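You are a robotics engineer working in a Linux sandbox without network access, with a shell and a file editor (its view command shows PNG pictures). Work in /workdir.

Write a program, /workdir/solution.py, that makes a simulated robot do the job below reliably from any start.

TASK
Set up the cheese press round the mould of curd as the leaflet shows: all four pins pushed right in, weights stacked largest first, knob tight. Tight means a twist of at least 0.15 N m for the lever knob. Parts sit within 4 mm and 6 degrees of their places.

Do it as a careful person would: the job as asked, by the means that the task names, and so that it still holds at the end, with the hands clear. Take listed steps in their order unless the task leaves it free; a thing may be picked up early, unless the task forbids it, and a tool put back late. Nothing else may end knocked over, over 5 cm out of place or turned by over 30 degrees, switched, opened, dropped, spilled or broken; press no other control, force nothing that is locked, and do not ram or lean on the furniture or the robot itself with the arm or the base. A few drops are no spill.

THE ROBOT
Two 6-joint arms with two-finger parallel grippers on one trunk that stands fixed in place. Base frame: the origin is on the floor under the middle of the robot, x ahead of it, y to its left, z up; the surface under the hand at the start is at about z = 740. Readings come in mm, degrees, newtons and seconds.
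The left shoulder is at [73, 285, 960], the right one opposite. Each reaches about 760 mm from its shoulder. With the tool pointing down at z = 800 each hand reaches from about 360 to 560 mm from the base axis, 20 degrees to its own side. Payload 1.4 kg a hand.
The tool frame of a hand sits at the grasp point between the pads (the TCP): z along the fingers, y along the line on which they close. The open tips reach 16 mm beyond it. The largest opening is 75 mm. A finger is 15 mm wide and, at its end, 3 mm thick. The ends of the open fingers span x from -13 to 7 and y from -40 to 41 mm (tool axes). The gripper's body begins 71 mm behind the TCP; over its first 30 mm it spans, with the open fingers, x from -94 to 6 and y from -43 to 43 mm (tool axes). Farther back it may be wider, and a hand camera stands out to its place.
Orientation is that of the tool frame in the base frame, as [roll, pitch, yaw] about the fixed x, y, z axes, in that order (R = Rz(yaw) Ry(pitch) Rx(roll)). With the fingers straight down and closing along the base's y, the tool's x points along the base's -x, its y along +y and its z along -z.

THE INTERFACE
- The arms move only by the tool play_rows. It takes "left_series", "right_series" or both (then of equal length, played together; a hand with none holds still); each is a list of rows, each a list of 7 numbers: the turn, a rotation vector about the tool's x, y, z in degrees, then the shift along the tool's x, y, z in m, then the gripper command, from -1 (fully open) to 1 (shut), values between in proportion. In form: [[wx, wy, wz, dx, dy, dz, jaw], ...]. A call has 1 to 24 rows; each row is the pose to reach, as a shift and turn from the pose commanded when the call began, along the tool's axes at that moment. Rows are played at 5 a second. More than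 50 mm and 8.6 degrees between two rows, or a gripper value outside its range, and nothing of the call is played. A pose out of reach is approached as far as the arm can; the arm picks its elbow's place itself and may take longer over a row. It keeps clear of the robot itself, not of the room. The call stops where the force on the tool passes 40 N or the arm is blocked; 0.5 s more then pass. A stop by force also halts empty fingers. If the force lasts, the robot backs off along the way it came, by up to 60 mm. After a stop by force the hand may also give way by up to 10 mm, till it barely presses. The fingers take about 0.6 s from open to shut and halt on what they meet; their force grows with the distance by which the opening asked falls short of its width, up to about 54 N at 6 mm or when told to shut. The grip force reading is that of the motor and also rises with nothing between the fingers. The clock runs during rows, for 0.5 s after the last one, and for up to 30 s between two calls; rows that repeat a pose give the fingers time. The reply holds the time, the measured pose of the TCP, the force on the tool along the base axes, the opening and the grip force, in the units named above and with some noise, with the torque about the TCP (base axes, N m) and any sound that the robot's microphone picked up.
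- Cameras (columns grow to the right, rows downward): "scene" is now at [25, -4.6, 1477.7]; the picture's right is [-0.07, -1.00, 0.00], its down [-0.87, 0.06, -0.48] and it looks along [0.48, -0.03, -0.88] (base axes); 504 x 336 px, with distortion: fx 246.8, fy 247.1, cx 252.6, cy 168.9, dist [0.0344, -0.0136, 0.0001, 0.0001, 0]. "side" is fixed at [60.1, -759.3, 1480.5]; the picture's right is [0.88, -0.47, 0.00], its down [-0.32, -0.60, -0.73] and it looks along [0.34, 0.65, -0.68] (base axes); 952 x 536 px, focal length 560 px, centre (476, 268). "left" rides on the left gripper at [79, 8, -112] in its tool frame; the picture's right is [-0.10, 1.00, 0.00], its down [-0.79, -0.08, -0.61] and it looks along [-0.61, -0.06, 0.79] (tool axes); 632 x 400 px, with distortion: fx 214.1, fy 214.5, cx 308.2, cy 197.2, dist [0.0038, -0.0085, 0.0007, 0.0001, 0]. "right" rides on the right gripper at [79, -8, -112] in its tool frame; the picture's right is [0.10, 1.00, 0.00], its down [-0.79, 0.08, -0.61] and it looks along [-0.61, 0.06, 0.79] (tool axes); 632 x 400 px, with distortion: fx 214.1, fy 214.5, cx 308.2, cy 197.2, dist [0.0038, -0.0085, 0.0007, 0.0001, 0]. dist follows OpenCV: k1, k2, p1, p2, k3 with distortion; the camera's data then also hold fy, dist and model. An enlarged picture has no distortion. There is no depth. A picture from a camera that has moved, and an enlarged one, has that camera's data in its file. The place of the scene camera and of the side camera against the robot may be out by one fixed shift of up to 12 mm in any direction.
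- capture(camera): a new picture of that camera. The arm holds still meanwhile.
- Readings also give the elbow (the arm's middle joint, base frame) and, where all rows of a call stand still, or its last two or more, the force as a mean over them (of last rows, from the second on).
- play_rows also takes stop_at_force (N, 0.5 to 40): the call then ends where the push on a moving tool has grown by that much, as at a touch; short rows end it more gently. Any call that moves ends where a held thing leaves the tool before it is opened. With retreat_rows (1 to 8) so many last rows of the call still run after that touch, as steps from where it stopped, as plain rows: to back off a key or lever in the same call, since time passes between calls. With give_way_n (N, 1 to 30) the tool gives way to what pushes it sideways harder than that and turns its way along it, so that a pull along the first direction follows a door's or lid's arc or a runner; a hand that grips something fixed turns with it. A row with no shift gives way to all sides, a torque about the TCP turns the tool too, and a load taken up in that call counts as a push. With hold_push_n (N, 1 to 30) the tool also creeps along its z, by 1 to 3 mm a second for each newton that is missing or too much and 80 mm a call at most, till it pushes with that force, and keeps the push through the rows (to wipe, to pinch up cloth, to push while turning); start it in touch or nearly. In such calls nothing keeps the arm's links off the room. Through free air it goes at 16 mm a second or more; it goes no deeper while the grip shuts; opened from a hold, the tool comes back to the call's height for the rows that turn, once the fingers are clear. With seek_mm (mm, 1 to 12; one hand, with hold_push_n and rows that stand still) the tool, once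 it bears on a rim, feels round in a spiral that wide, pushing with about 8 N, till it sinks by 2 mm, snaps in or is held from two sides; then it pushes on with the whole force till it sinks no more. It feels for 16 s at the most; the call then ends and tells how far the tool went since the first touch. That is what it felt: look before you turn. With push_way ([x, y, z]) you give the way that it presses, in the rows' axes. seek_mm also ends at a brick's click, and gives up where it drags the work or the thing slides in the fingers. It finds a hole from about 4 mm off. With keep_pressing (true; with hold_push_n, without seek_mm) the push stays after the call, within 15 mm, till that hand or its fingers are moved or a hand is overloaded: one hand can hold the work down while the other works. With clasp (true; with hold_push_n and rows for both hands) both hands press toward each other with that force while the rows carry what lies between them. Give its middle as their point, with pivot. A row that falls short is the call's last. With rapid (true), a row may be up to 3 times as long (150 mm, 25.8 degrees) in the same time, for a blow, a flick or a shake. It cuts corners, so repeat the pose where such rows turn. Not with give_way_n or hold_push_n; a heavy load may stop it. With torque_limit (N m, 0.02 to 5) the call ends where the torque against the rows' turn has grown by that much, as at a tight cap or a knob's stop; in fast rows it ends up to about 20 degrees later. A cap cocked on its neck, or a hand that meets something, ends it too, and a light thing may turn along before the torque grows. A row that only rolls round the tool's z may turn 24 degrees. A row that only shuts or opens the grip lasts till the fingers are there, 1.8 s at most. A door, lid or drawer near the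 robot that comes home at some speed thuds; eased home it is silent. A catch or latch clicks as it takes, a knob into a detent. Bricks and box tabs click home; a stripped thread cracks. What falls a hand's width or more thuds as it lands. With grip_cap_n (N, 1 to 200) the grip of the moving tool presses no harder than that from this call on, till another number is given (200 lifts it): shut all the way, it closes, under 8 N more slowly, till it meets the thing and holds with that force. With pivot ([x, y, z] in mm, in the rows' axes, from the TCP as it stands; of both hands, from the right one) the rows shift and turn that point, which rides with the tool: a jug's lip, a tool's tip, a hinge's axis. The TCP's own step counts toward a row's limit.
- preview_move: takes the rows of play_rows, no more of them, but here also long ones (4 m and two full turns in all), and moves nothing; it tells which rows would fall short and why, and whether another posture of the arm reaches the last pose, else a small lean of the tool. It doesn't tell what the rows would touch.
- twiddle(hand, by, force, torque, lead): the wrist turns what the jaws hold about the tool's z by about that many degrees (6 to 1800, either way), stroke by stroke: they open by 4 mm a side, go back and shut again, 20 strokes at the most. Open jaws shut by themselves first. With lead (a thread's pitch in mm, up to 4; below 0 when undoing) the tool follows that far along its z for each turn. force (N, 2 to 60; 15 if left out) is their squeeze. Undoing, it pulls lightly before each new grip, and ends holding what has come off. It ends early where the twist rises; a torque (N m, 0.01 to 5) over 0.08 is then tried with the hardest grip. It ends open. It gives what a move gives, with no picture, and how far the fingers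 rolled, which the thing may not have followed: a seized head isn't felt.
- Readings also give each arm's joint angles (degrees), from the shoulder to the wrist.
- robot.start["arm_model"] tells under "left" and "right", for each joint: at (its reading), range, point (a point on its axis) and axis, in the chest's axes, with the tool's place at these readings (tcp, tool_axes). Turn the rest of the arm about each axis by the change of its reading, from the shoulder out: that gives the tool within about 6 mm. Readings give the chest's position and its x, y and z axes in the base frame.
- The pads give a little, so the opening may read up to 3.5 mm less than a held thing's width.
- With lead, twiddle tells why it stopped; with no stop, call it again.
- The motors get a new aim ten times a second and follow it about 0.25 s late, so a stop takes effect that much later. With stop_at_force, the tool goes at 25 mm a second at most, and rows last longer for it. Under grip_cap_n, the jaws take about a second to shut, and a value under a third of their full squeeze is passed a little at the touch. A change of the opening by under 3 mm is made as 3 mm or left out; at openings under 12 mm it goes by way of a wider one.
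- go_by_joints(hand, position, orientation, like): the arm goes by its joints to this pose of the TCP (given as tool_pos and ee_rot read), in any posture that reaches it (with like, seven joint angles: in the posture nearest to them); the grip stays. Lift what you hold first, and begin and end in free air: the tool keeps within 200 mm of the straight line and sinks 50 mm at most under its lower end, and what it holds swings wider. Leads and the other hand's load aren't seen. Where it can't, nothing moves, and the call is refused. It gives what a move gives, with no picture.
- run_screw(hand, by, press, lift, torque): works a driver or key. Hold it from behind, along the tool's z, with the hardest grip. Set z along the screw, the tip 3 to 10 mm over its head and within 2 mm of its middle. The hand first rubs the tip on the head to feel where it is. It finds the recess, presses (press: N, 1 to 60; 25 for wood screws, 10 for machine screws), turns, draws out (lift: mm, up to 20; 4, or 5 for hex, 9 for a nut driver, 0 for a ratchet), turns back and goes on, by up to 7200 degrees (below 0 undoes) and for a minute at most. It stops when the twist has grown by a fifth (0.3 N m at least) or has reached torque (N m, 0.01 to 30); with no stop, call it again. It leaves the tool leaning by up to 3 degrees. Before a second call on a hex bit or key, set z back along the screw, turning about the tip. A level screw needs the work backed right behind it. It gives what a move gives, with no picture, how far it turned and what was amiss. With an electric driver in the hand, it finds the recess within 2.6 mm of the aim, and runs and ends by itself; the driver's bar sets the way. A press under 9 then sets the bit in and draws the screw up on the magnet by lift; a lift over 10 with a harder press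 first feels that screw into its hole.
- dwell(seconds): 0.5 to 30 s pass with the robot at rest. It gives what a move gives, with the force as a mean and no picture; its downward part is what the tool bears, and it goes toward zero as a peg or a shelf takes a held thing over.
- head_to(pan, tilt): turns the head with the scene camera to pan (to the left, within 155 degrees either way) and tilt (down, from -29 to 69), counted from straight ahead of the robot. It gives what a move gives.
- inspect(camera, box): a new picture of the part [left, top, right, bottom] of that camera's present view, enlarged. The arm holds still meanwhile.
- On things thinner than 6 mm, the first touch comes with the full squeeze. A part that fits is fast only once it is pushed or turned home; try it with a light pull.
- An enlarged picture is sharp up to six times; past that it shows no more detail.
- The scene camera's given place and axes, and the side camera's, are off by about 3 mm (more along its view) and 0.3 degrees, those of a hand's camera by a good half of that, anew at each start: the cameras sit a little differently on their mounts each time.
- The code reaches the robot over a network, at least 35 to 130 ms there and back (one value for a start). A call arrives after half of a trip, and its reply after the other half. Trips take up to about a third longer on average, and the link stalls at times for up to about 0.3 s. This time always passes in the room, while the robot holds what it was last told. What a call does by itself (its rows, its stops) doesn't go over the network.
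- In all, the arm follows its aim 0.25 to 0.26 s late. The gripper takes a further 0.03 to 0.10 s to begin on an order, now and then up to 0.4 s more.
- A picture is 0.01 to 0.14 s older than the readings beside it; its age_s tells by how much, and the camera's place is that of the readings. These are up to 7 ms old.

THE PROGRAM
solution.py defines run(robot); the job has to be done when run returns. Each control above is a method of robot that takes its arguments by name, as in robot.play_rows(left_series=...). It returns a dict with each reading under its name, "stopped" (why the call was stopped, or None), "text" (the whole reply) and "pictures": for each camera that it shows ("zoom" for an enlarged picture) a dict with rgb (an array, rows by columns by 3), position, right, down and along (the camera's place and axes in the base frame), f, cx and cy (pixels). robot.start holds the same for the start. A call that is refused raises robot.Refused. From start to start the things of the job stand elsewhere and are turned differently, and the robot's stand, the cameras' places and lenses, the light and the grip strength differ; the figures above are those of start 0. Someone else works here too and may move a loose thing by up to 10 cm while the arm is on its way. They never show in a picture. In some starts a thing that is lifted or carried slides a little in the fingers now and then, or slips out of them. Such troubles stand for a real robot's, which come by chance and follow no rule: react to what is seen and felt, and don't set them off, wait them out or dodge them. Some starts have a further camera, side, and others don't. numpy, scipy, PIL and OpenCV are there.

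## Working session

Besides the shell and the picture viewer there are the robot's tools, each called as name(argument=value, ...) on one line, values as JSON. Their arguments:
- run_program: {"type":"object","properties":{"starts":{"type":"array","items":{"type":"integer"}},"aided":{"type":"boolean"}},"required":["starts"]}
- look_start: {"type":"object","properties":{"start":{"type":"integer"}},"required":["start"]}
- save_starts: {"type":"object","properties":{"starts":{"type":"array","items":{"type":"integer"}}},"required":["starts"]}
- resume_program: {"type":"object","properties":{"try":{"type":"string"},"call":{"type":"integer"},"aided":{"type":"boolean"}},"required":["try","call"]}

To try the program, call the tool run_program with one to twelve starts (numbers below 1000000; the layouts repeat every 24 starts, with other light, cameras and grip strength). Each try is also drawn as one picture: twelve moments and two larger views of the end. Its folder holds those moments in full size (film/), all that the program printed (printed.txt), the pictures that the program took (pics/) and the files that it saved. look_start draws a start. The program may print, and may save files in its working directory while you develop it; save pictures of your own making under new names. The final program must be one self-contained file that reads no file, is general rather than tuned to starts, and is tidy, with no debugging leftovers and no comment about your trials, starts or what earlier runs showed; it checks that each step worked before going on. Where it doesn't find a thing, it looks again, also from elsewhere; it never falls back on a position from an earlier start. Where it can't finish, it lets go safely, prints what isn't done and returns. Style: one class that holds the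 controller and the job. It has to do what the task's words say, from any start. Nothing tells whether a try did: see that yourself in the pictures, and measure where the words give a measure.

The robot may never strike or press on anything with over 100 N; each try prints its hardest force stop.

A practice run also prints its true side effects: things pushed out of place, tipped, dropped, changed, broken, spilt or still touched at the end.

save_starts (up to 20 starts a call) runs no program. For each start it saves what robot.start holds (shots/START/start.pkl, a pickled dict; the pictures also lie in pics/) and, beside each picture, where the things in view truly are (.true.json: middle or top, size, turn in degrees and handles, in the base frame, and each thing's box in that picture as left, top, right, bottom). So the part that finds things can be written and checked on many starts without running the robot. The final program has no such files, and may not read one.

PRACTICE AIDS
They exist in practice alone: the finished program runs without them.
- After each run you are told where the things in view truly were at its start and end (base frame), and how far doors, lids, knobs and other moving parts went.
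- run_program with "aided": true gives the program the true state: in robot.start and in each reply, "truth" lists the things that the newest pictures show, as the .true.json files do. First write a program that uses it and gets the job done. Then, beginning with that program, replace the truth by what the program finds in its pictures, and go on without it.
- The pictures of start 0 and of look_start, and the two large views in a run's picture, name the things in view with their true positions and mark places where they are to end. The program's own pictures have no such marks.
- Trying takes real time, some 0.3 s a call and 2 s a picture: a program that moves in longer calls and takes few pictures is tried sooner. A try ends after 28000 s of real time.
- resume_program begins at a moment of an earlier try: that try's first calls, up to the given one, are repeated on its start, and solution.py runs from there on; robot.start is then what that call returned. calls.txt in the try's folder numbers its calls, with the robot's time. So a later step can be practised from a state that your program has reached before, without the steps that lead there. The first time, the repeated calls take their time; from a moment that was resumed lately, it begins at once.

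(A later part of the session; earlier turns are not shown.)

```bash
cd /workdir && cat src/h_job.py; cat dev.py; cat mk.sh; cat d5.py; cat sub.py; cat build.py
```

```text
    def head_view(self, points=None):
        """A picture from the head, enlarged round the points if any are given."""
        if points is None:
            view = self.head = make_view(self.robot.capture(camera="scene")["pictures"]["scene"])
        else:
            box = zoom_box(self.head, points, 0.2)
            view = make_view(self.robot.inspect(camera="scene", box=box)["pictures"]["zoom"])
        return copy_at(view, self.head_fault @ view.pose)

    def table_views(self):
        for arm in self.arms:
            self.park(arm)
        self.note(self.robot.head_to(pan=0, tilt=60))
        return [self.head_view()] + [self.head_view(list(itertools.product((200, 800), (y - 250, y + 250), [TABLE])))
                                     for y in (-480, 480, 0)]

    def survey(self):
        """Finds the table and all that stands on it."""
        self.fixtures.append(Record(kind="unseen", form=SHAPES["unseen"], pose=pose()))
        views = self.table_views()
        self.fixtures.pop()
        self.table = table_outline(views)
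        for kind in ("frame", "leaflet", "lever", "bar", "pan", "mould", "follower", "full rack", *WEIGHTS, "plunger", "knob"):
            best = search(views, kind, self.things, self.table)
            thing = Record(name=kind, kind=kind, form=SHAPES[kind], mounted=False,
                           pose=best.pose if best.score > (0.45 if kind == "leaflet" else SURE) else None)
            if kind in MASS:
                self.parts[kind] = thing
            elif thing.pose is not None:
                self.fixtures.append(thing)
        shown, before = [thing for thing in self.things if thing.kind != "robot"], views[0].pose
        fit(views[1:], shown, [freedom(views, before[:3, 3], (0.3, 0.3, 0), (0, 0, 8))]
            + [freedom([thing], thing.pose[:3, 3], (0, 0, 3), (20, 20, 0)) for thing in shown], widths=(4, 4, 2.5, 2.5))
        self.head_fault = views[0].pose @ inverse(before)
        self.fixtures += strangers(views, self.things, self.table)
        rack = next((thing for thing in self.fixtures if thing.kind == "full rack"), None)
        for index, place in enumerate(RACK_PLACES):
            self.parts[f"pin{index}"] = Record(name=f"pin{index}", kind="pin", form=SHAPES["pin"], mounted=False,
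                                               pose=rack and rack.pose @ place)
        if rack:
            rack.kind, rack.form = "rack", SHAPES["rack"]
        for part in self.parts.values():
            if part.pose is None:
                self.find(part, [])

    def other_views(self):
        """Pictures of the table from a raised hand at several places."""
        for arm in self.arms:
            self.make_room(arm)
            for y, heading in ((150, 0), (450, -10), (600, -45), (-50, 25)):
                self.travel(arm, aim((380, arm.side * y, 1060), arm.side * heading, 5))
                views, hand = self.look(arm)
                yield views, [hand]

    def find(self, part, *first):
        """Searches for a part in the given pictures, then in those from the head, then from the hands."""
        part.pose = None
        from_head = ((self.table_views(), []) for _ in first[0][:1])
        for views, hands in itertools.chain(first[0], from_head, self.other_views()):
            best = search(views, part.kind, self.things + hands, self.table)
            if best.score > SURE:
                part.pose = best.pose
                return
        raise Trouble(f"the {part.kind} is nowhere to be seen")

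    # ---- handling a part

    def make_room(self, arm):
        for other in self.arms:
            if other is not arm:
                self.park(other)

    def load(self, arm, part=None):
        """Tells the controller what weight the hand bears."""
        mass = MASS[part.kind] if part else 0.0
        arm.drag.cov[12], arm.drag.cov[:, 12] = 0, 0
        arm.drag.mean[12], arm.drag.cov[12, 12] = mass, (0.3 * mass) ** 2
        if part:
            arm.centre = carry(arm.in_hand, MASS_CENTRE.get(part.kind, part.form.centre))

    def grip(self, part, plan):
        """Goes to a part, looks where it truly lies, and shuts the jaws on it."""
        arm = plan.arm
        self.make_room(arm)
        self.travel(arm, shifted(part.pose @ plan.grasp, -HOVER * plan.way), plan.opening)
        for height in (0.45 * HOVER, 0):
            seen = self.look(arm, part)
            if part.support < 0.3:
                self.find(part, [(seen[0], [seen[1]])])
                raise Trouble(f"the {part.kind} was not where it had been")
            self.approach(arm, shifted(part.pose @ plan.grasp, -height * plan.way), plan.way, 5 if height else 1.5)
        self.set_jaws(arm, 0)
        if not -4.5 < arm.opening - plan.width < 3:
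            self.set_jaws(arm, plan.opening)
            self.slide(arm, shifted(self.tool(arm), -HOVER * plan.way))
            raise Trouble(f"the {part.kind} did not come between the pads")
        arm.held, arm.in_hand, arm.width = part, inverse(plan.grasp), plan.width
        self.load(arm, part)

    def check_hold(self, arm, focus=None, spots=()):
        """Looks how the held part sits in the fingers."""
        self.look(arm, focus, spots)
        if arm.held.support < 0.25:
            raise Trouble(f"the {arm.held.kind} is not seen in the hand")

    def take(self, part, plan):
        self.grip(part, plan)
        self.slide(plan.arm, shifted(self.tool(plan.arm), HOVER * Z))
        self.check_hold(plan.arm)

    def let_go(self, arm, away, opening=None):
        """Hands the weight over to what the part rests on, opens the jaws and backs away."""
        self.load(arm)
        self.rest(arm, 2)
        arm.held = None
        self.set_jaws(arm, opening or arm.width + 12)
        self.slide(arm, shifted(self.tool(arm), away))

    def lay(self, arm, goal):
        """Sets the held part down on the table."""
        part = arm.held
        self.travel(arm, shifted(goal, 30 * Z) @ inverse(arm.in_hand))
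        self.check_hold(arm)
        self.approach(arm, shifted(goal, 4 * Z) @ inverse(arm.in_hand), -Z, 3)
        self.plunge(arm, -8 * Z)
        self.let_go(arm, HOVER * Z)
        part.pose = resting(part.kind, part.pose[:3, 3], bearing(part.pose[:, 0]))

    def on_table(self, points):
        return within(self.table, points, 25) & (points[..., 0] > 200)

    # ---- the frame

    def haul(self, frame, plan):
        """Lifts the frame just clear of the table and takes it through the places of the plan."""
        arm, before = plan.arm, frame.pose
        self.grip(frame, plan)
        change = frame.pose @ inverse(before)
        tools = [shifted(between(change @ place, place, min(k / 4, 1)), 10 * Z) @ plan.grasp
                 for k, place in enumerate(plan.places)]
        self.slide(arm, tools[0])
        for first in range(1, len(tools), 4):
            self.drive(arm, np.vstack([line(arm, a, b, 15) for a, b in zip(tools[first - 1:], tools[first:first + 4])]))
        self.slide(arm, shifted(tools[-1], -14 * Z), free=False)
        self.let_go(arm, -HOVER * self.tool(arm)[:3, 2], plan.opening)
        frame.pose = resting("frame", frame.pose[:3, 3], bearing(frame.pose[:, 0]))
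        seen = self.look(arm, frame, width=2.5)
        if frame.support < 0.3:
            self.find(frame, [(seen[0], [seen[1]])])

    def place_frame(self):
        """Stands the frame with its front to the robot where the hands reach all of it, clearing the way first."""
        frame = self.parts["frame"]
        stand = best_stand(self.arms, frame, self.others(frame))
        there = copy_at(frame, stand.pose)
        for part in stand.blocking:
            if part.kind in MASS:
                spots = free_spots(part, self.others(part) + [copy_at(frame, place) for place in stand.way[::3]] + [there],
                                   self.on_table)
                target = seat_of(part.name, {**self.parts, "frame": there}) if part.kind in ("bar", "lever") else None
                plan = best_relay(self.arms, part, target, self.others(part), spots, self.others(part, frame) + [there])
                if not plan:
                    raise Trouble(f"the {part.kind} can't be moved out of the way")
                self.take(part, plan)
                self.lay(plan.arm, plan.goal)
        for _ in range(5):
            length, angle = apart(frame.pose, stand.pose)
            if length < 14 and angle < 5:
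                break
            plan = best_haul(self.arms, frame, stand.pose, self.others(frame))
            if not plan:
                raise Trouble("the frame can't be moved")
            self.haul(frame, plan)
        frame.mounted = True

    # ---- fitting a part

    def aim_at(self, part, goal):
        """A part's seat as it now is, with the one of its poses that is nearest to the goal."""
        target = seat_of(part.name, self.parts)
        target.goal = min(target.goals, key=lambda place: apart(place, goal)[1])
        target.across = np.linalg.svd(target.way[None])[2][1:]
        target.leads = np.array(LEADS.get(part.kind, [(0, 0, 0)]), float)
        return target

    @staticmethod
    def short_of(part, target):
        """How far a part still has to go into its seat."""
        return ((carry(target.goal, target.leads) - carry(part.pose, target.leads)) @ target.way).max()

    @staticmethod
    def tool_for(arm, target, short, aside=(0, 0)):
        return shifted(target.goal, aside @ target.across - short * target.way) @ inverse(arm.in_hand)

    def rub(self, arm, target, short, middle, size, force, phase=0.0, drag=0.4):
        """Presses the held part lightly on the rim and rubs it round in a spiral, so that it drops in where it fits."""
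        out = np.sqrt(np.linspace(0, 1, 22))
        angle = 5 * np.pi * out + phase
        offsets = middle + size * out[:, None] * np.c_[np.cos(angle), np.sin(angle)]
        tools = np.array([self.tool_for(arm, target, short, aside) for aside in offsets])
        forces = force * (target.way + drag * unit(np.gradient(offsets, axis=0)) @ target.across)
        self.drive(arm, angles_for(arm, tools), (forces, carry(arm.in_hand, target.leads).mean(0)), free=False)

    def feed(self, arm, target, aside):
        """Takes the held part on into its seat till it goes no farther; gives how far it is short then."""
        short, last = self.short_of(arm.held, target), np.inf
        while short > 0 and last - short > 2.5:
            self.slide(arm, self.tool_for(arm, target, max(short - 20, -3), aside), 5, free=False)
            short, last = self.short_of(arm.held, target), short
        return short

    def insert(self, arm, goal):
        """Takes the held part to its seat and into it, trying round about where it meets the rim."""
        part = arm.held
        target = self.aim_at(part, goal)
        self.travel(arm, self.tool_for(arm, target, target.depth + 25))
        self.check_hold(arm, None if part.kind in HIDING else self.parts["frame"])
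        for count, aside in enumerate(PECKS):
            if count % 4 == 0:
                target = self.aim_at(part, goal)
                self.run_up(arm, self.tool_for(arm, target, target.depth + GATE + 2), target.way)
                reach = 0.75 * min(part.form.radius, 40) * np.vstack([np.eye(3), -np.eye(3)])
                self.check_hold(arm, spots=[lead + reach for lead in carry(part.pose, target.leads)])
                target = self.aim_at(part, goal)
            self.approach(arm, self.tool_for(arm, target, target.depth + GATE, aside), target.way, 0.5,
                          carry(arm.in_hand, target.leads))
            self.plunge(arm, target.way * (self.short_of(part, target) - max(target.depth - 7, -2)))
            if self.short_of(part, target) < max(target.depth - 4, 1.5) and self.feed(arm, target, aside) < 2.5:
                return target
            self.slide(arm, self.tool_for(arm, target, target.depth + GATE, aside), 6, free=False)
        raise Trouble(f"the {part.kind} does not go in")

    def mount(self, name):
        """Takes a part to its seat, by way of another spot on the table if it can't get there as it lies."""
        part, target = self.parts[name], seat_of(name, self.parts)
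        plan = best_carry(self.arms, part, target, self.others(part))
        if not plan or plan.cost > 7:
            spots = free_spots(part, self.others(part), self.on_table)
            relay = best_relay(self.arms, part, target, self.others(part), spots)
            if relay and (not plan or relay.cost + 2 < plan.cost):
                self.take(part, relay)
                self.lay(relay.arm, relay.goal)
                plan = best_carry(self.arms, part, target, self.others(part))
        if not plan:
            raise Trouble(f"no hand can take the {part.kind} to its place")
        self.take(part, plan)
        target = self.insert(plan.arm, plan.goal)
        self.let_go(plan.arm, -(target.depth + 25) * target.way)
        part.pose = target.goal
        self.look(plan.arm, part, seated=True)
        length, angle = apart(part.pose, self.aim_at(part, part.pose).goal)
        part.pose, part.mounted = self.aim_at(part, part.pose).goal, True

    # ---- the whole job

    def persist(self, step, *arguments):
        """Does a step, taking it up anew when it goes wrong."""
        for left in range(5, -1, -1):
            try:
                return step(*arguments)
            except Trouble as trouble:
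                if not left or any(arm.held for arm in self.arms):
                    raise
                print(f"{trouble}; trying again")
import pickle,time,os,traceback,glob
from PIL import Image
np.set_printoptions(precision=1,suppress=True,linewidth=200)
NAMES={'press frame':'frame','whey pan':'pan','cheese mould':'mould','follower disc':'follower','guide bar':'bar','plunger rod':'plunger','press lever':'lever','steel pin':'pin','black weight':'black','red weight':'red','green weight':'green','yellow weight':'yellow','lever knob':'knob'}
T0=time.time(); LOG=open('log.txt','w',buffering=1)
import builtins
def log(*a): builtins.print('[%d %.0f]'%(Spy.n,time.time()-T0),*a,file=LOG)
class Spy:
    n=0; truth=None; t=0; last=None
    def __init__(s,r): s.r=r; s.start=r.start; s.Refused=r.Refused; Spy.t=r.start.get('time_s')
    def __getattr__(s,k):
        def f(**kw):
            r=getattr(s.r,k)(**kw); Spy.n+=1; Spy.t=r.get('time_s',Spy.t)
            if 'left_force' in r: Spy.last={k:v for k,v in r.items() if k!='pictures'}
            if r.get('pictures') and 'truth' in r: Spy.truth=r['truth']
            if r.get('stopped'): log('STOPPED',r['text'][:400])
            for l in r.get('text','').split('\n'):
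                if 'sound' in l.lower() or 'heard' in l.lower(): log('SOUND',l[:200])
            return r
        return f
def overlay(view,things,screens,k=1.5):
    im=cv2.resize(np.clip(view.rgb,0,255).astype(np.uint8),None,fx=k,fy=k,interpolation=cv2.INTER_CUBIC)
    e=visible_edges(view,things,screens,gap=3)
    for p,c in zip(e.pixel,e.contrast):
        q=np.round((p+.5)*k-.5).astype(int); im[q[1]:q[1]+1,q[0]:q[0]+1]=(0,255,0) if c.any() else (255,0,255)
    return cv2.resize(im,(948,600))
def wrap_method(name,after=None,before=None):
    old=getattr(CheesePress,name)
    def f(self,*a,**k):
        b=before and before(self,*a,**k)
        r=old(self,*a,**k)
        if after: after(self,r,b,*a,**k)
        return r
    setattr(CheesePress,name,f)
def slim(t): return Record(kind=t.kind,name=getattr(t,'name',t.kind),pose=t.pose.copy(),mounted=getattr(t,'mounted',False))
def pre_look(self,arm,*a,**k):
    for t in self.things: t.seen=0; t.support=0
    return self.tool(arm),arm.held and arm.in_hand.copy(),[slim(t) for t in self.things if t.kind not in UNMODELLED]
def post_look(self,r,b,arm,focus=None,spots=(),seated=False,width=1.0):
    views,hand=r; shown=[t for t in self.things if t.kind not in UNMODELLED]
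    Image.fromarray(np.hstack([overlay(v,shown,[hand]) for v in views[-3:]] if len(views)<4 else [overlay(v,shown,[hand]) for v in (views[0],views[1],views[3])])).save('L%04d.jpg'%Spy.n,quality=88)
    pickle.dump(dict(views=[Record(**{**vars(v),'rgb':v.rgb.astype(np.uint8),'slopes':{}}) for v in views],hand=hand.pose,opening=arm.opening,before=b,things=[slim(t) for t in shown],held=arm.held and arm.held.name,truth=Spy.truth,link=arm.link),open('L%04d.pkl'%Spy.n,'wb'))
    m='look %s hand %s %s'%(arm.name[0],hand.pose[:3,3]-b[0][:3,3],turn_of(hand.pose@inverse(b[0])))
    if arm.held: d=arm.in_hand@inverse(b[1]); m+=' held %s %s'%(carry(d,PAD)-PAD,turn_of(d))
    if focus: o=[t for t in b[2] if t.name==focus.name][0]; m+=' focus %s %s'%(focus.pose[:3,3]-o.pose[:3,3],turn_of(focus.pose@inverse(o.pose)))
    if seated and Spy.truth: m+=' TRUE %s'%[(t['centre'],t['tilt']) for t in Spy.truth if NAMES[t['name']] in('frame',focus.kind)]
    log(m,' '.join('%s:%d/%.2f'%(getattr(t,'name',t.kind)[:4],t.seen,t.support) for t in shown if getattr(t,'seen',0)>60 or t is focus or t is arm.held))
wrap_method('look',post_look,pre_look)
wrap_method('grip',lambda s,r,b,part,plan:log('gripped',part.name,plan.arm.name,'opening',plan.arm.opening,'width',plan.width,'cost %.1f'%plan.cost,'tilt %.0f'%angle_between(s.tool(plan.arm)[:3,2],-Z),'q',plan.arm.motor.round()))
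QUIET=[0]
wrap_method('run_up',lambda s,r,b,arm,tool,way:QUIET[0] or log('  run_up',carry(tool,PAD)-carry(s.tool(arm),PAD),turn_of(tool@inverse(s.tool(arm))),'m %.2f'%arm.drag.mean[12]))
def st(s,arm,target): return 'short %.1f lat %s F %s'%(s.short_of(arm.held,target),((carry(arm.held.pose,target.leads)-carry(target.goal,target.leads))@target.across.T).ravel(),np.array(Spy.last[arm.name+'_force']))+' rot %s'%turn_of(arm.held.pose@inverse(target.goal))
wrap_method('feed',lambda s,r,b,arm,target,aside:log(' fed',st(s,arm,target)))
def tg(s,arm): return s.aim_at(arm.held,arm.held.pose)
def near(s,arm): return arm.held and arm.held.kind!='frame' and apart(tg(s,arm).goal,arm.held.pose)[0]<100
wrap_method('plunge',lambda s,r,b,arm,*a:near(s,arm) and log('   plunged depth',tg(s,arm).depth,st(s,arm,tg(s,arm))),lambda s,arm,*a:near(s,arm) and log('   gate',st(s,arm,tg(s,arm))))
wrap_method('travel',lambda s,r,b,arm,tool,*a:log('travel',arm.name,tool[:3,3].round(),'miss',tool[:3,3]-s.tool(arm)[:3,3],'m %.2f'%arm.drag.mean[12]))
def save(job,tag):
    d={k:v for k,v in vars(job).items() if k!='robot'}
    for v in [job.head]+[a.lens for a in job.arms]:
        if v: v.slopes={}
    pickle.dump((Spy.n,d),open('S%04d_%s.pkl'%(Spy.n,tag),'wb')); log('==== state',tag,'t',Spy.t)
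def begin(robot,state=None):
    robot=Spy(robot)
    if not state: return CheesePress(robot)
    job=CheesePress.__new__(CheesePress); Spy.n,d=pickle.load(open(state,'rb')); vars(job).update(d); job.robot=robot
    for t in [*job.parts.values(),*job.fixtures]: t.form=SHAPES.get(t.kind,t.form)
    return job
def world(job): log('WORLD',' '.join('%s(%.0f,%.0f,%.0f)'%(t.kind,*carry(t.pose,t.form.centre)[:2],bearing(t.pose[:,0])) for t in job.things))
def print(*a): log('PRINT',*a)
def go(robot,state=None,stop=None):
    job=begin(robot,state)
    try:
        if not state: job.persist(job.survey); world(job); log('head',job.head_fault[:3,3],[a.lens_shift for a in job.arms]); save(job,'frame')
        if not job.parts['frame'].mounted: job.persist(job.place_frame); world(job)
        for n in ORDER:
            if job.parts[n].mounted: continue
            save(job,n)
            if n==stop: break
            job.persist(job.mount,n)
        else: save(job,'end')
    except Exception: log(traceback.format_exc())
    return job
JL=open('joints.pkl','wb')
_play=CheesePress.play
def play(self,arm,commands):
    m0=arm.motor.copy(); r=_play(self,arm,commands)
    pickle.dump(dict(n=Spy.n,arm=arm.name,m0=m0,cmds=np.array(commands),m1=angles_for(arm,self.read_pose(r,arm)),drag=arm.drag.mean.copy(),F=r[arm.name+'_force'],M=r[arm.name+'_moment'],t=r['time_s'],q=r[arm.name+'_joint angles'],op=r[arm.name+'_opening']),JL); JL.flush()
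    return r
CheesePress.play=play
_note=CheesePress.note
def note(self,reply,mover=None,path=()):
    if mover: pickle.dump(dict(want=path[-1].copy()),JL)
    return _note(self,reply,mover,path)
CheesePress.note=note
#!/bin/bash
# usage: mk.sh [state.pkl|-] [stop]
s=${1:--}; [ "$s" = "-" ] && s=None || s="'/workdir/$s'"
echo "def run(robot): go(robot,$s,'$2')" > /workdir/d2.py
cd /workdir && python build.py dev.py d2.py
def run(robot):
    job=begin(robot,'/workdir/runs/014_start0/S0008_pan.pkl'); QUIET[0]=1
    try:
        part,target=job.parts['bar'],seat_of('bar',job.parts)
        for k in range(3):
            try: plan=best_carry(job.arms,part,target,job.others(part)); arm=plan.arm; job.take(part,plan); break
            except Trouble as t: log(t)
        target=job.aim_at(part,plan.goal)
        job.travel(arm,job.tool_for(arm,target,target.depth+25)); job.check_hold(arm)
        def look():
            job.run_up(arm,job.tool_for(arm,target,target.depth+GATE+2),target.way)
            reach=25*np.vstack([np.eye(3),-np.eye(3)])
            job.check_hold(arm,spots=[lead+reach for lead in carry(part.pose,target.leads)])
            log(st(job,arm,target),[(t['centre'],t['yaw']) for t in Spy.truth if t['name'] in('guide bar','press frame')])
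        look(); target=job.aim_at(part,plan.goal); look(); target=job.aim_at(part,plan.goal)
        save(job,'gate')
        for k,(force,size) in enumerate([(2,2.5)]*5+[(4,2.5)]*5):
            b=1.5*np.array([np.cos(k*2.513),np.sin(k*2.513)])
            job.run_up(arm,job.tool_for(arm,target,target.depth+GATE,b),target.way)
            log('TRIAL',force,size,b)
            job.plunge(arm,target.way*(job.short_of(part,target)-target.depth+2))
            touch=job.short_of(part,target)
            for j in range(2):
                job.rub(arm,target,target.depth-1,b,size,force,j*3.14); log('   rubbed',st(job,arm,target))
                if job.short_of(part,target)<target.depth-4: break
            job.slide(arm,shifted(job.tool(arm),Z*(target.depth+5-job.short_of(part,target))),6,free=False)
        look()
    except Exception: log(traceback.format_exc())
def rd(f): return open(f if '.' in f and f[1]!='_' else 'src/'+f).read()
def wr(f,s): open(f if '.' in f and f[1]!='_' else 'src/'+f,'w').write(s)
def sub(f,a,b,n=1):
    s=rd(f); assert s.count(a)>=1,(f,a); wr(f,s.replace(a,b) if n==0 else s.replace(a,b,n))
def cut(f,a,b,new):
    s=rd(f); i=s.index(a); j=s.index(b,i+1) if b else len(s); wr(f,s[:i]+new+s[j:])
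A,B,C,D,P,F,G,H='a_geom.py','b_parts.py','c_vision.py','d_arm.py','e_plan.py','f_search.py','g_control.py','h_job.py'
import sys,glob
parts=[open(f).read() for f in sorted(glob.glob('/workdir/src/*.py'))]
src=''.join(parts)
for f in sys.argv[1:]: src+='\n\n'+open(f).read()
open('/workdir/solution.py','w').write(src); compile(src,'solution.py','exec'); print(src.count('\n'),'lines')
```

```bash
cd /workdir && cat src/d_arm.py src/e_plan.py
```

```text
# ----------------------------------------------------------------------------------------------- arms
# An arm's angles here: bearing, upper arm from upright, elbow, wrist pitch, wrist yaw, and roll.

STIFFNESS = np.radians([80, 80, 80, 10, 10, 10])  # N m for each degree that a joint is off its command
FRICTION = np.array([0.35, 1.3, 1.1, 1.05, 0.72, 0.6])  # how far a command must lead for the joint to move
PLAY = np.array([0.2, 0.17, 0.08, 0.08, 0.09, 0.07])  # how far a link trails its motor


def make_arm(name, model, chest):
    """An arm's dimensions and joint limits, from the robot's own model of it."""
    point, axis = np.array(model["point"]) + chest, np.array(model["axis"])
    tool = pose(np.array(model["tcp"]) + chest, Rotation.from_matrix(np.transpose(model["tool_axes"])).as_matrix())
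    wrist = point[6] + axis[6] * ((point[5] - point[6]) @ axis[6])
    arm = Record(name=name, side=1 if name == "left" else -1, base=np.r_[point[0, :2], point[1, 2]],
                 links=np.r_[np.hypot(*(point[1] - point[0])[:2]),
                             np.linalg.norm(np.diff([point[1], point[3], point[4], wrist], axis=0), axis=1)],
                 tip=-carry(inverse(tool), wrist) * [1, 0, 1])
    ranges = np.array(model["range"])
    pitches = ranges[[1, 3, 4]] + (angles_for(arm, tool)[1:4] - np.array(model["at"])[[1, 3, 4]])[:, None]
    arm.limits = np.vstack([[-120, 120], pitches, ranges[5:] - ranges[5:].mean(1, keepdims=True)])
    arm.limits[2, 0] = 12.0
    arm.faults = belief(np.r_[np.zeros(12), 0.07, 0.3, 0.3, np.zeros(6)],
                        np.r_[np.full(6, 0.2), 0.6, 1.0, 1.5, 1.3, 1.5, 1.2, 0.07, 0.35, 0.5, 5, 5, 2, 2, 2, 2])
    arm.drag = belief(np.r_[np.zeros(6), FRICTION, 0], np.r_[np.full(6, 0.4), 0.25 * FRICTION, 0])  # sag, friction, kg
    return arm


def angles_for(arm, tools):
    """The joint angles that give tool poses; not numbers where a pose is too far off."""
    tools = np.asarray(tools)
    wrist = tools[..., :3, 3] - tools[..., :3, :3] @ arm.tip - arm.base
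    swing = np.arctan2(wrist[..., 1], wrist[..., 0])
    out = np.stack([np.cos(swing), np.sin(swing), 0 * swing], -1)
    across, ahead = np.cross(Z, out), tools[..., :3, 2]
    pitch = np.arctan2((ahead * out).sum(-1), ahead[..., 2]) % (2 * np.pi)
    yaw = np.arcsin(np.clip((ahead * across).sum(-1), -1, 1))
    under = out * np.cos(pitch)[..., None] - Z * np.sin(pitch)[..., None]
    roll = np.arctan2(-(under * tools[..., :3, 1]).sum(-1), (under * tools[..., :3, 0]).sum(-1))
    offset, upper, fore, link = arm.links
    far = np.hypot(wrist[..., 0], wrist[..., 1]) - offset - link * np.sin(pitch)
    high = wrist[..., 2] - link * np.cos(pitch)
    cosine = (far ** 2 + high ** 2 - upper ** 2 - fore ** 2) / (2 * upper * fore)
    elbow = np.arccos(np.where(np.abs(cosine) <= 1, cosine, np.nan))
    lean = np.arctan2(far, high) - np.arctan2(fore * np.sin(elbow), upper + fore * np.cos(elbow))
    return np.degrees(np.stack([swing, lean, elbow, pitch - lean - elbow, yaw, roll], -1))


def chain(arm, angles):
    """The tool poses at joint angles, with a point on each joint's axis and that axis."""
    q = np.radians(angles)[..., None]
    out = np.cos(q[..., 0, :]) * X + np.sin(q[..., 0, :]) * Y
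    across, points = np.cross(Z, out), [arm.base + 0 * out, arm.base + arm.links[0] * out]
    for k in (1, 2, 3):
        pitch = q[..., 1:k + 1, :].sum(-2)
        link = np.sin(pitch) * out + np.cos(pitch) * Z
        points.append(points[-1] + arm.links[k] * link)
    under = np.cross(across, link)
    ahead = np.cos(q[..., 4, :]) * link + np.sin(q[..., 4, :]) * across
    x_axis = np.cos(q[..., 5, :]) * under + np.sin(q[..., 5, :]) * np.cross(ahead, under)
    tools = np.zeros(out.shape[:-1] + (4, 4))
    tools[..., :3, :3] = np.stack([x_axis, np.cross(ahead, x_axis), ahead], -1)
    tools[..., :3, 3], tools[..., 3, 3] = points[-1] + tools[..., :3, :3] @ arm.tip, 1
    return tools, np.stack([*points, points[-1]], -2), np.stack([Z + 0 * out, across, across, across, -under, ahead], -2)


def tool_at(arm, angles):
    return chain(arm, angles)[0]


def joint_rates(arm, angles):
    """The tool's turn and shift for a degree of each joint (6 by 6)."""
    tools, points, axes = chain(arm, angles)
    return np.concatenate([axes, np.radians(np.cross(axes, tools[..., None, :3, 3] - points))], -1).swapaxes(-1, -2)


def torques(arm, angles, force, point):
    """The joint torques (N m) that balance a force at a point of the tool."""
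    tools, points, axes = chain(arm, angles)
    levers = np.cross(axes, (tools[..., :3, :] @ np.r_[point, 1])[..., None, :] - points)
    return (levers * np.asarray(force)[..., None, :]).sum(-1) / 1000


def fault_rates(arm, angles, mass, centre):
    """How far the joints truly stand from their readings for a unit of each fault (6 by 21).

    The faults: offsets that hold near the present posture, lasting offsets, the give of three joints under
    load, and shifts of the base and of the tool.
    """
    tools, points, axes = chain(arm, angles)
    load = torques(arm, angles, -9.81 * Z * mass, centre) - [0, 6.5, 4.5, 0.5, 0, 0]
    for joint, weight in ((2, 12.0), (3, 5.0), (4, 14.0)):
        lever = np.cross(axes[..., :joint, :], points[..., joint:joint + 1, :] - points[..., :joint, :])
        load[..., :joint] -= lever[..., 2] * weight / 1000
    shifts = np.linalg.inv(joint_rates(arm, angles))[..., 3:]
    same = np.broadcast_to(np.eye(6), shifts.shape[:-1] + (6,))
    return np.concatenate([same, same, (same * load[..., None])[..., 1:4], shifts, shifts @ tools[..., :3, :3]], -1)


def belief(mean, spread):
    return Record(mean=np.array(mean, float), cov=np.diag(np.square(spread, dtype=float)))


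def loosen(state, spread, first=0):
    span = np.arange(first, first + len(spread))
    state.cov[span, span] += np.square(spread)


def leeway(arm, angles):
    """How far the joint that is nearest to a limit is from it."""
    return np.nan_to_num(np.minimum(angles - arm.limits[:, 0], arm.limits[:, 1] - angles), nan=-99).min(-1)


def aim(position, heading, tilt):
    """A tool pose with its jaws level, its fingers tilted from straight down toward the heading."""
    return pose(position, turn(Z * heading) @ turn(-Y * tilt) @ np.diag([-1.0, 1.0, -1.0]))


# ------------------------------------------------------------------------------------------- planning

PAD = np.array([1.0, 0.0, 12.0])  # the point of the tool that is put on the line where the pads meet a part
HOVER = 55.0
ROUND = ("pan", "mould", "follower", "plunger", "knob", *WEIGHTS)
PIN_ALONG_Y = turn(Z * 90)


def hand_spheres(arm, opening):
    """Spheres (centre and radius) that cover a hand, its wrist and its camera, with more room the farther back."""
    rows = [(x, y, -86, 18) for x in (-77, -55, -33, -11) for y in (-26, 0, 26)]
    rows += [(-44, 0, -125, 33), (-44, 0, -166, 38), (87, 8 * arm.side, -122, 20)]
    rows += [(x, x * arm.side / 11, -120, 8) for x in (0, 20, 40, 60)]
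    for z in (14.7, 11.5, 8, 4, 0, -5, -11, -18, -27, -38, -50, -62):
        low, radius = np.interp(z, FINGER[:, 0], FINGER[:, 1]), np.interp(z, FINGER[:, 0], FINGER[:, 2]) / 2
        rows += [(x, side * (opening / 2 + radius), z, radius)
                 for x in np.linspace(low + radius, 6 - radius, 4) for side in (-1, 1)]
    rows = np.array(rows, float)
    rows[:, 3] += 0.04 * (16 - rows[:, 2])
    return rows


def part_spheres(form, place):
    """Points that outline a part at a pose, as spheres without size."""
    points = np.vstack(form.edges[:, :3])
    _, first = np.unique(np.round(points / max(form.radius / 8, 6)), axis=0, return_index=True)
    return np.c_[carry(place, points[first]), np.zeros(len(first))]


def gaps_between(things, centres, radii, reach=30.0):
    """The least gap between each set of spheres and the things, up to reach."""
    points, radii = centres.reshape(-1, 3).T.copy(), np.broadcast_to(radii, centres.shape[:-1]).ravel()
    gaps, low, high = np.full(len(radii), reach), points.min(1), points.max(1)
    for thing in things:
        form, middle, back = thing.form, carry(thing.pose, thing.form.centre), inverse(thing.pose)
        if np.linalg.norm(middle - np.clip(middle, low, high)) < form.radius + radii.max() + reach:
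            local = back[:3, :3] @ points + back[:3, 3:]
            outside = np.maximum(form.low[:, None] - local, local - form.high[:, None]).max(0)
            near = np.flatnonzero(outside - radii < gaps)
            if len(near):
                gaps[near] = np.minimum(gaps[near], distance(form, local[:, near].T) - radii[near])
    return gaps.reshape(centres.shape[:-1]).min(-1)


def room_for(arm, angles, spheres, things):
    """The least gap that an arm keeps from the things, the table and its own upper arm, at each set of angles."""
    tools, joints, axes = chain(arm, angles)
    centres = tools[:, :3, :3] @ spheres[:, :3].T + tools[:, :3, 3:]
    upper, offsets = joints[:, 2] - joints[:, 1], centres - joints[:, 1, :, None]
    along = np.clip(upper[:, None] @ offsets / arm.links[1] ** 2, 0, 1)
    own = (np.linalg.norm(offsets - along * upper[..., None], axis=1) - spheres[:, 3] - 50).min(1)
    forearm = [joints[:, 2] + share * (joints[:, 3] - joints[:, 2]) for share in (0.4, 0.7, 1.0)]
    centres = np.concatenate([centres, np.stack([*forearm, joints[:, 4] + 55 * axes[:, 4]], 2)], 2).swapaxes(1, 2)
    radii = np.r_[spheres[:, 3], 50, 50, 50, 46]
    return np.min([own, (centres[..., 2] - TABLE - radii).min(1), gaps_between(things, centres, radii)], 0)


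def strain(arm, angles):
    """A cost for postures near joint limits, a straight elbow or a folded wrist; endless beyond them."""
    spare, angles = leeway(arm, angles), np.nan_to_num(angles)
    return np.where(spare < 5, np.inf, 8 / np.maximum(spare - 3, 1) + (np.maximum(55 - angles[..., 2], 0) / 22) ** 2
                    + (angles[..., 4] / 55) ** 4)


def rate(arm, tools, ways, lengths, openings, things):
    """The cost of each tool pose for a hand that backs straight away from it, against its way, by the lengths."""
    spheres = np.unique(np.vstack([hand_spheres(arm, opening) for opening in np.atleast_1d(openings)]), axis=0)
    tools = np.repeat(tools[:, None], len(lengths), 1)
    tools[..., :3, 3] -= np.reshape(ways, (-1, 1, 3)) * np.array(lengths, float)[:, None]
    angles = angles_for(arm, tools)
    cost = strain(arm, angles).max(1)
    for k in range(len(lengths)):
        fine = np.flatnonzero(cost < np.inf)
        if len(fine):
            _, first, same = np.unique(angles[fine, k].round(1), axis=0, return_index=True, return_inverse=True)
            room = room_for(arm, angles[fine[first], k], spheres, things)[same.ravel()]
            cost[fine] += np.where(room < 1, np.inf, (2.0 if k else 1.0) / np.maximum(room, 1))
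    return cost


def grasps_of(part):
    """The ways to take a part as it lies: tool poses in its axes, with the widths, the opening and their costs."""
    kind, around, tilts = part.kind, range(0, 360, 15), range(-20, 51, 5)
    if kind in ("pan", "mould"):
        radius, heights = (56.5, (8, 11)) if kind == "pan" else (40.5, (50,))
        spots = [(turn(Z * heading) @ Y * radius * side + Z * height, heading, 3, (height - heights[0]) / 4)
                 for heading in around for side in (-1, 1) for height in heights]
        opening = 30
    elif kind in ("bar", "lever"):
        width, tilts = 50 if kind == "bar" else 16, range(-45, 51, 5)
        spots = [((x, 0, height), heading, width, abs(x) / 25 + height / 8)
                 for x in (-30, -15, 0, 15, 30) for heading in (0, 180) for height in (4, 8)]
        opening = width + 22
    elif kind == "frame":
        spots = [((x, 0, height), heading, 42 if heading % 180 == 0 else 24, (x < 0) * 3 + (heading % 180 == 0))
                 for x in POSTS for height in (85, 115) for heading in (90, 270, 0, 180)]
        spots += [((x, 0, 190), heading, 30, (x < 0) * 3 + 1.5) for x in POSTS for heading in (0, 180)]
        opening, tilts = 70, range(0, 81, 10)
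    elif kind == "pin":
        head = carry(part.pose, (-30, 0, 0))
        spots, opening = [(np.r_[head[:2], TABLE + 2.5], bearing(part.pose[:, 0]) + k, 16, 0) for k in (0, 180)], 32
    else:
        width, height = dict(follower=(34, 24), plunger=(20, 55), knob=(30.5, 15)).get(kind) or (2 * WEIGHTS[kind], 2.5)
        around = range(0, 360, 60) if kind == "knob" else around
        spots, opening = [((0, 0, height), heading, width, 0) for heading in around], min(width + 22, 75)
    rows = [(aim(np.add(low, Z * (4 * np.cos(np.radians(tilt)) + 5 * abs(np.sin(np.radians(tilt))))), heading, tilt)
             @ pose(-PAD), width, cost + (0 if kind == "frame" else ((tilt - 20) / 35) ** 2))
            for low, heading, width, cost in spots for tilt in tilts]
    tools, widths, costs = map(np.array, zip(*rows))
    return Record(tools=inverse(part.pose) @ tools if kind == "pin" else tools, widths=widths, costs=costs,
                  opening=opening)


def seat(goals, way=-Z, depth=0.0):
    """A place for a part: the poses that will do, the way in, and how far before its end the part meets a rim."""
    return Record(goals=np.array(goals), way=np.array(way, float), depth=depth)


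def alike(kind, place):
    """The poses of a part that look the same as this one."""
    period = 15 if kind in ROUND else 180 if kind == "bar" else 360
    return [place @ upright((0, 0, 0), yaw) for yaw in range(0, 360, period)]


def leg_costs(arm, grasps, target, things, openings, wanted=True):
    """For each grasp, the least cost of coming to a seat with it and leaving, and the goal that gives it."""
    costs = np.full((len(target.goals), len(grasps.tools)), np.inf)
    wanted = np.broadcast_to(wanted, costs.shape)
    if wanted.any():
        lengths = (0, target.depth / 2 + 10, target.depth + 25)
        costs[wanted] = rate(arm, (target.goals[:, None] @ grasps.tools)[wanted], target.way, lengths, openings, things)
    return costs.min(0), costs.argmin(0)


def pick_costs(arm, part, grasps, things):
    return grasps.costs + leg_costs(arm, grasps, seat([part.pose], depth=HOVER - 25), [*things, part], grasps.opening)[0]


def best_carry(arms, part, target, things):
    """The cheapest arm and grasp that take a part from where it lies to a seat, or None."""
    grasps, best = grasps_of(part), None
    for arm in arms:
        picks = pick_costs(arm, part, grasps, things)
        places, goals = leg_costs(arm, grasps, target, things, grasps.widths[0] + np.array([0, 12]), picks < np.inf)
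        k = (picks + places).argmin()
        if picks[k] + places[k] < (best.cost if best else np.inf):
            best = Record(arm=arm, cost=picks[k] + places[k], grasp=grasps.tools[k], way=-Z, width=grasps.widths[k],
                          opening=grasps.opening, goal=target.goals[goals[k]])
    return best


def copy_at(thing, place):
    return Record(**{**vars(thing), "pose": place})


def free_spots(part, things, on_table):
    """Poses in which a part can lie on the table with room about it."""
    yaws = [0] if part.kind in ROUND else range(-90, 90 if part.kind == "bar" else 270, 30)
    spots = np.array([resting(part.kind, (x, y), yaw)
                      for x in range(240, 620, 30) for y in range(-690, 700, 30) for yaw in yaws])
    points = np.einsum("nij,mj->nmi", spots[:, :3, :3], part_spheres(part.form, pose())[:, :3]) + spots[:, None, :3, 3]
    fine = on_table(points).all(1)
    return spots[fine][gaps_between(things, points[fine], 0.0, 40.0) > 32]


def best_relay(arms, part, target, things, spots, later=None):
    """The cheapest carry to a spot from which the part can go on to its seat, among the things as they are later."""
    laid, later = copy_at(part, resting(part.kind, (0, 0), 0)), later or things
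    first, second = grasps_of(part), grasps_of(laid)
    there, onward = np.full((2, len(spots)), np.inf)
    for arm in arms:
        seats = leg_costs(arm, second, target, later, second.widths[0] + np.array([0, 12]))[0] if target else 0
        for total, grasps, costs in ((there, first, pick_costs(arm, part, first, things)),
                                     (onward, second, second.costs + seats)):
            for k in np.flatnonzero(costs < costs.min() + 2.5):
                np.minimum(total, costs[k] + strain(arm, angles_for(arm, spots @ grasps.tools[k])), out=total)
    guess = there + onward + np.linalg.norm(spots[:, :3, 3] - part.pose[:3, 3], axis=1) / 500
    best = None
    for _ in range(25):
        k = guess.argmin()
        if guess[k] >= (best.cost - 1.0 if best else np.inf):
            break
        plan = best_carry(arms, part, seat(alike(part.kind, spots[k])), things)
        rest = plan and best_carry(arms, copy_at(part, spots[k]), target or seat([spots[k]]), later)
        if rest and plan.cost + rest.cost < (best.cost if best else np.inf):
            best, plan.cost = plan, plan.cost + rest.cost
        guess += 0.6 * (np.linalg.norm(spots[:, :3, 3] - spots[k, :3, 3], axis=1) < 50)
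        guess[k] = np.inf
    return best


def frame_ways(start, stand):
    """Lists of poses that take the frame to its stand: it is shifted first if it has to be turned round."""
    yaw = bearing(start[:, 0])
    change, shift = wrap(bearing(stand[:, 0]) - yaw), stand[:3, 3] - start[:3, 3]
    shares = np.linspace(0, 1, int(np.linalg.norm(shift) / 20) + 2)
    if abs(change) < 45:
        return [np.array([upright(start[:3, 3] + share * shift, yaw + share * change) for share in shares])]
    return [np.array([upright(start[:3, 3] + share * shift, yaw) for share in shares]
                     + [upright(stand[:3, 3], yaw + angle) for angle in np.linspace(0, total, int(abs(total) / 8) + 2)[1:]])
            for total in (change, change - 360 * np.sign(change)) if abs(total) < 215]


def frame_gaps(places, thing):
    """How near the frame's base comes to a thing at each of its places."""
    base = np.array([(x, y, 8) for x in np.linspace(-160, 160, 17) for y in np.linspace(-75, 75, 9)])
    return gaps_between([thing], np.einsum("nij,mj->nmi", places[:, :3, :3], base) + places[:, None, :3, 3], 0.0, 40.0)


def best_stand(arms, frame, things):
    """Where the frame should stand for the hands to reach all of it, at little cost in clearing the way."""
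    stands = np.array([frame.pose] + [upright((x, y, TABLE), yaw) for x in range(385, 480, 15)
                                      for y in range(-120, 280, 15) for yaw in range(-120, -59, 10)])
    needs = [[aim((AXIS, 0, 255), heading, tilt) for heading in (0, 180) for tilt in (28, 35, 42)]] * 3
    needs += [[aim((x, -95, z + 5), 90, tilt) for tilt in (32, 42)] for x, z in HOLES]
    needs += [[aim((120, 0, 305), heading, tilt) for heading in range(0, 181, 30) for tilt in (25, 35)]] * 2
    cost = sum(np.min([strain(arm, angles_for(arm, stands[:, None] @ tools)).min(1) for arm in arms], 0) for tools in needs)
    cost += np.r_[0, 2 + np.linalg.norm(stands[1:, :3, 3] - frame.pose[:3, 3], axis=1) / 200]
    cost += np.abs(wrap(np.degrees(np.arctan2(stands[:, 1, 0], stands[:, 0, 0])) + 90)) / 40
    best = Record(cost=np.inf)
    for k in np.argsort(cost):
        if cost[k] >= best.cost:
            break
        way = np.vstack(frame_ways(frame.pose, stands[k]))
        gaps = [(thing, frame_gaps(way, thing)) for thing in things]
        blocking = [thing for thing, gap in gaps if gap.min() < min(18, gap[0] - 1) or gap[-1] < min(28, gap[0] - 1)]
        total = cost[k] + sum(50 if thing.kind in ("rack", "pin", "leaflet", "robot") else 1.2 for thing in blocking)
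        if total < best.cost:
            best = Record(cost=total, pose=stands[k], way=way, blocking=blocking)
    return best


def best_haul(arms, frame, stand, things):
    """The arm and grasp that take the frame farthest toward its stand, with the poses that it goes through."""
    grasps, best = grasps_of(frame), None
    picks = frame.pose @ grasps.tools
    for arm, way in itertools.product(arms, frame_ways(frame.pose, stand)):
        costs = grasps.costs + rate(arm, picks, picks[:, :3, 2], (0, 20, HOVER + 20), grasps.opening, [*things, frame])
        for k in np.flatnonzero(costs < np.inf):
            tools = way @ grasps.tools[k]
            along = rate(arm, tools, tools[:, :3, 2], (0, HOVER), grasps.opening, things)
            angles = angles_for(arm, tools)
            along[leeway(arm, angles - [0, 4, 3, 11, 0, 0]) < 2] = np.inf
            along = np.maximum.accumulate(along)
            left = len(way) - 1 - np.arange(len(way))
            total = costs[k] + along + 4 * (left > 0) + 0.5 * left
            total[:min(3, len(way) - 1)] = np.inf
            if total.min() < (best.cost if best else np.inf):
                best = Record(arm=arm, cost=total.min(), grasp=grasps.tools[k], way=picks[k, :3, 2], width=grasps.widths[k],
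                              opening=grasps.opening, places=way[:total.argmin() + 1])
    return best


def seat_of(name, parts):
    """Where the leaflet puts a part."""
    frame, lever = parts["frame"].pose, parts["lever"].pose
    if name.startswith("pin"):
        x, z = HOLES[int(name[3:])]
        face = -25 if z < 170 else -15
        return seat([frame @ pose((x, face + 21.5, z), PIN_ALONG_Y)], frame[:3, 1], 71.5 + face)
    if name in WEIGHTS or name == "knob":
        height = LEVER_HEIGHT + 12 * [*WEIGHTS, "knob"].index(name)
        return seat(alike(name, lever @ pose((SPINDLE, 0, height))), -lever[:3, 2], 82 - height)
    parent, offset, depth = dict(
        pan=("frame", (AXIS, 0, BASE_TOP), 6.4), mould=("pan", (0, 0, 4), 5), follower=("mould", (0, 0, 40), 30),
        bar=("frame", (AXIS, 0, SHOULDER), POST_TOP - SHOULDER), plunger=("frame", (AXIS, 0, 106), 46),
        lever=("frame", (POSTS[0] - PIVOT, 0, 179), POST_TOP - 179))[name]
    return seat(alike(name, parts[parent].pose @ pose(offset)), -Z, depth)


def resting(kind, position, yaw):
    """The pose in which a part is laid on the table."""
    place = upright((*position[:2], TABLE), yaw)
    return place @ pose(Z * 6.4, turn(Y * 4.3)) if kind == "pin" else place


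def line(arm, start, end, step=12.0):
    """Joint angles that take the tool straight from one pose to another."""
    length, angle = apart(start, end)
    count = int(max(length / step, angle * 3 / step)) + 1
    return angles_for(arm, np.array([between(start, end, k / count) for k in range(1, count + 1)]))


def marks(arm, angles):
    """Three points that ride with the tool and tell how far it moves."""
    return tool_at(arm, angles)[..., :3, :] @ np.array([(0, 0, 0, 1), (0, 0, -250, 1), (200, 0, 0, 1)]).T


def spread_out(arm, corners, step):
    """Joint angles along straight lines through corners, with the tool moving by about step from one to the next."""
    dense = np.vstack([np.linspace(a, b, 30, endpoint=False) for a, b in zip(corners, corners[1:])] + [corners[-1]])
    gone = np.r_[0, np.cumsum(np.linalg.norm(np.diff(marks(arm, dense), axis=0), axis=1).max(1) + 1e-6)]
    stops = np.linspace(0, gone[-1], int(gone[-1] / step) + 2)
    return np.array([np.interp(stops, gone, column) for column in dense.T]).T


def route(arm, start, goal, spheres, things, level=None):
    """Corners of a free way between two postures, or None; level is a direction of the tool to keep upward."""
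    ends = np.array([start, goal])
    tight = room_for(arm, ends, spheres, things)

    def crowding(angles):
        away = np.linalg.norm(marks(arm, angles)[:, None] - marks(arm, ends), axis=2).max(2)
        room, wanted = room_for(arm, angles, spheres, things), (tight - 1.5 + 0.15 * away).min(1)
        tipped = level is not None and tool_at(arm, angles)[:, 2, :3] @ level < np.cos(np.radians(15))
        return np.where((room < np.minimum(wanted, 10)) | tipped, np.inf, np.maximum(np.minimum(wanted, 24) - room, 0))

    rng, count = np.random.default_rng(0), 300
    tools = tool_at(arm, start + np.clip(rng.uniform(-1, 2, (count, 1)), 0, 1) * (goal - start))
    rise = rng.uniform(0, 1, (count, 1)) ** 1.5 * np.maximum(1150 - tools[:, 2:3, 3], 80)
    inward = (arm.base - tools[:, :3, 3]) * (1, 1, 0) * rng.uniform(-0.1, 0.45, (count, 1)) * np.minimum(rise / 80, 1)
    back = tools[:, :3, 2] * np.maximum(rng.uniform(-200, 130, (count, 1)), 0)
    tools[:, :3, 3] += rise * (Z + rng.normal(size=(count, 3)) * (0.2, 0.2, 0)) + inward - back
    nodes = angles_for(arm, tools) + rng.normal(size=(count, 6)) * rise / 50 * (level is None)
    nodes = nodes[leeway(arm, nodes) > 3]
    nodes = np.vstack([ends, nodes[crowding(nodes) < 1][:70]]) if len(nodes) else ends
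    costs = np.linalg.norm((nodes[:, None] - nodes) * (2, 2, 2, 1, 1, 0.5), axis=2) + 10
    tried = set()
    while len(tried) < 400:
        before, way = dijkstra(costs, indices=0, return_predecessors=True)[1], [1]
        while way[0] > 0:
            way.insert(0, before[way[0]])
        if way[0] < 0:
            break
        fresh = {(min(pair), max(pair)) for pair in zip(way, way[1:])} - tried
        if not fresh:
            return nodes[way]
        for i, j in fresh:
            costs[i, j] = costs[j, i] = costs[i, j] + 6 * crowding(spread_out(arm, nodes[[i, j]], 22)).max()
        tried |= fresh
    return None
```

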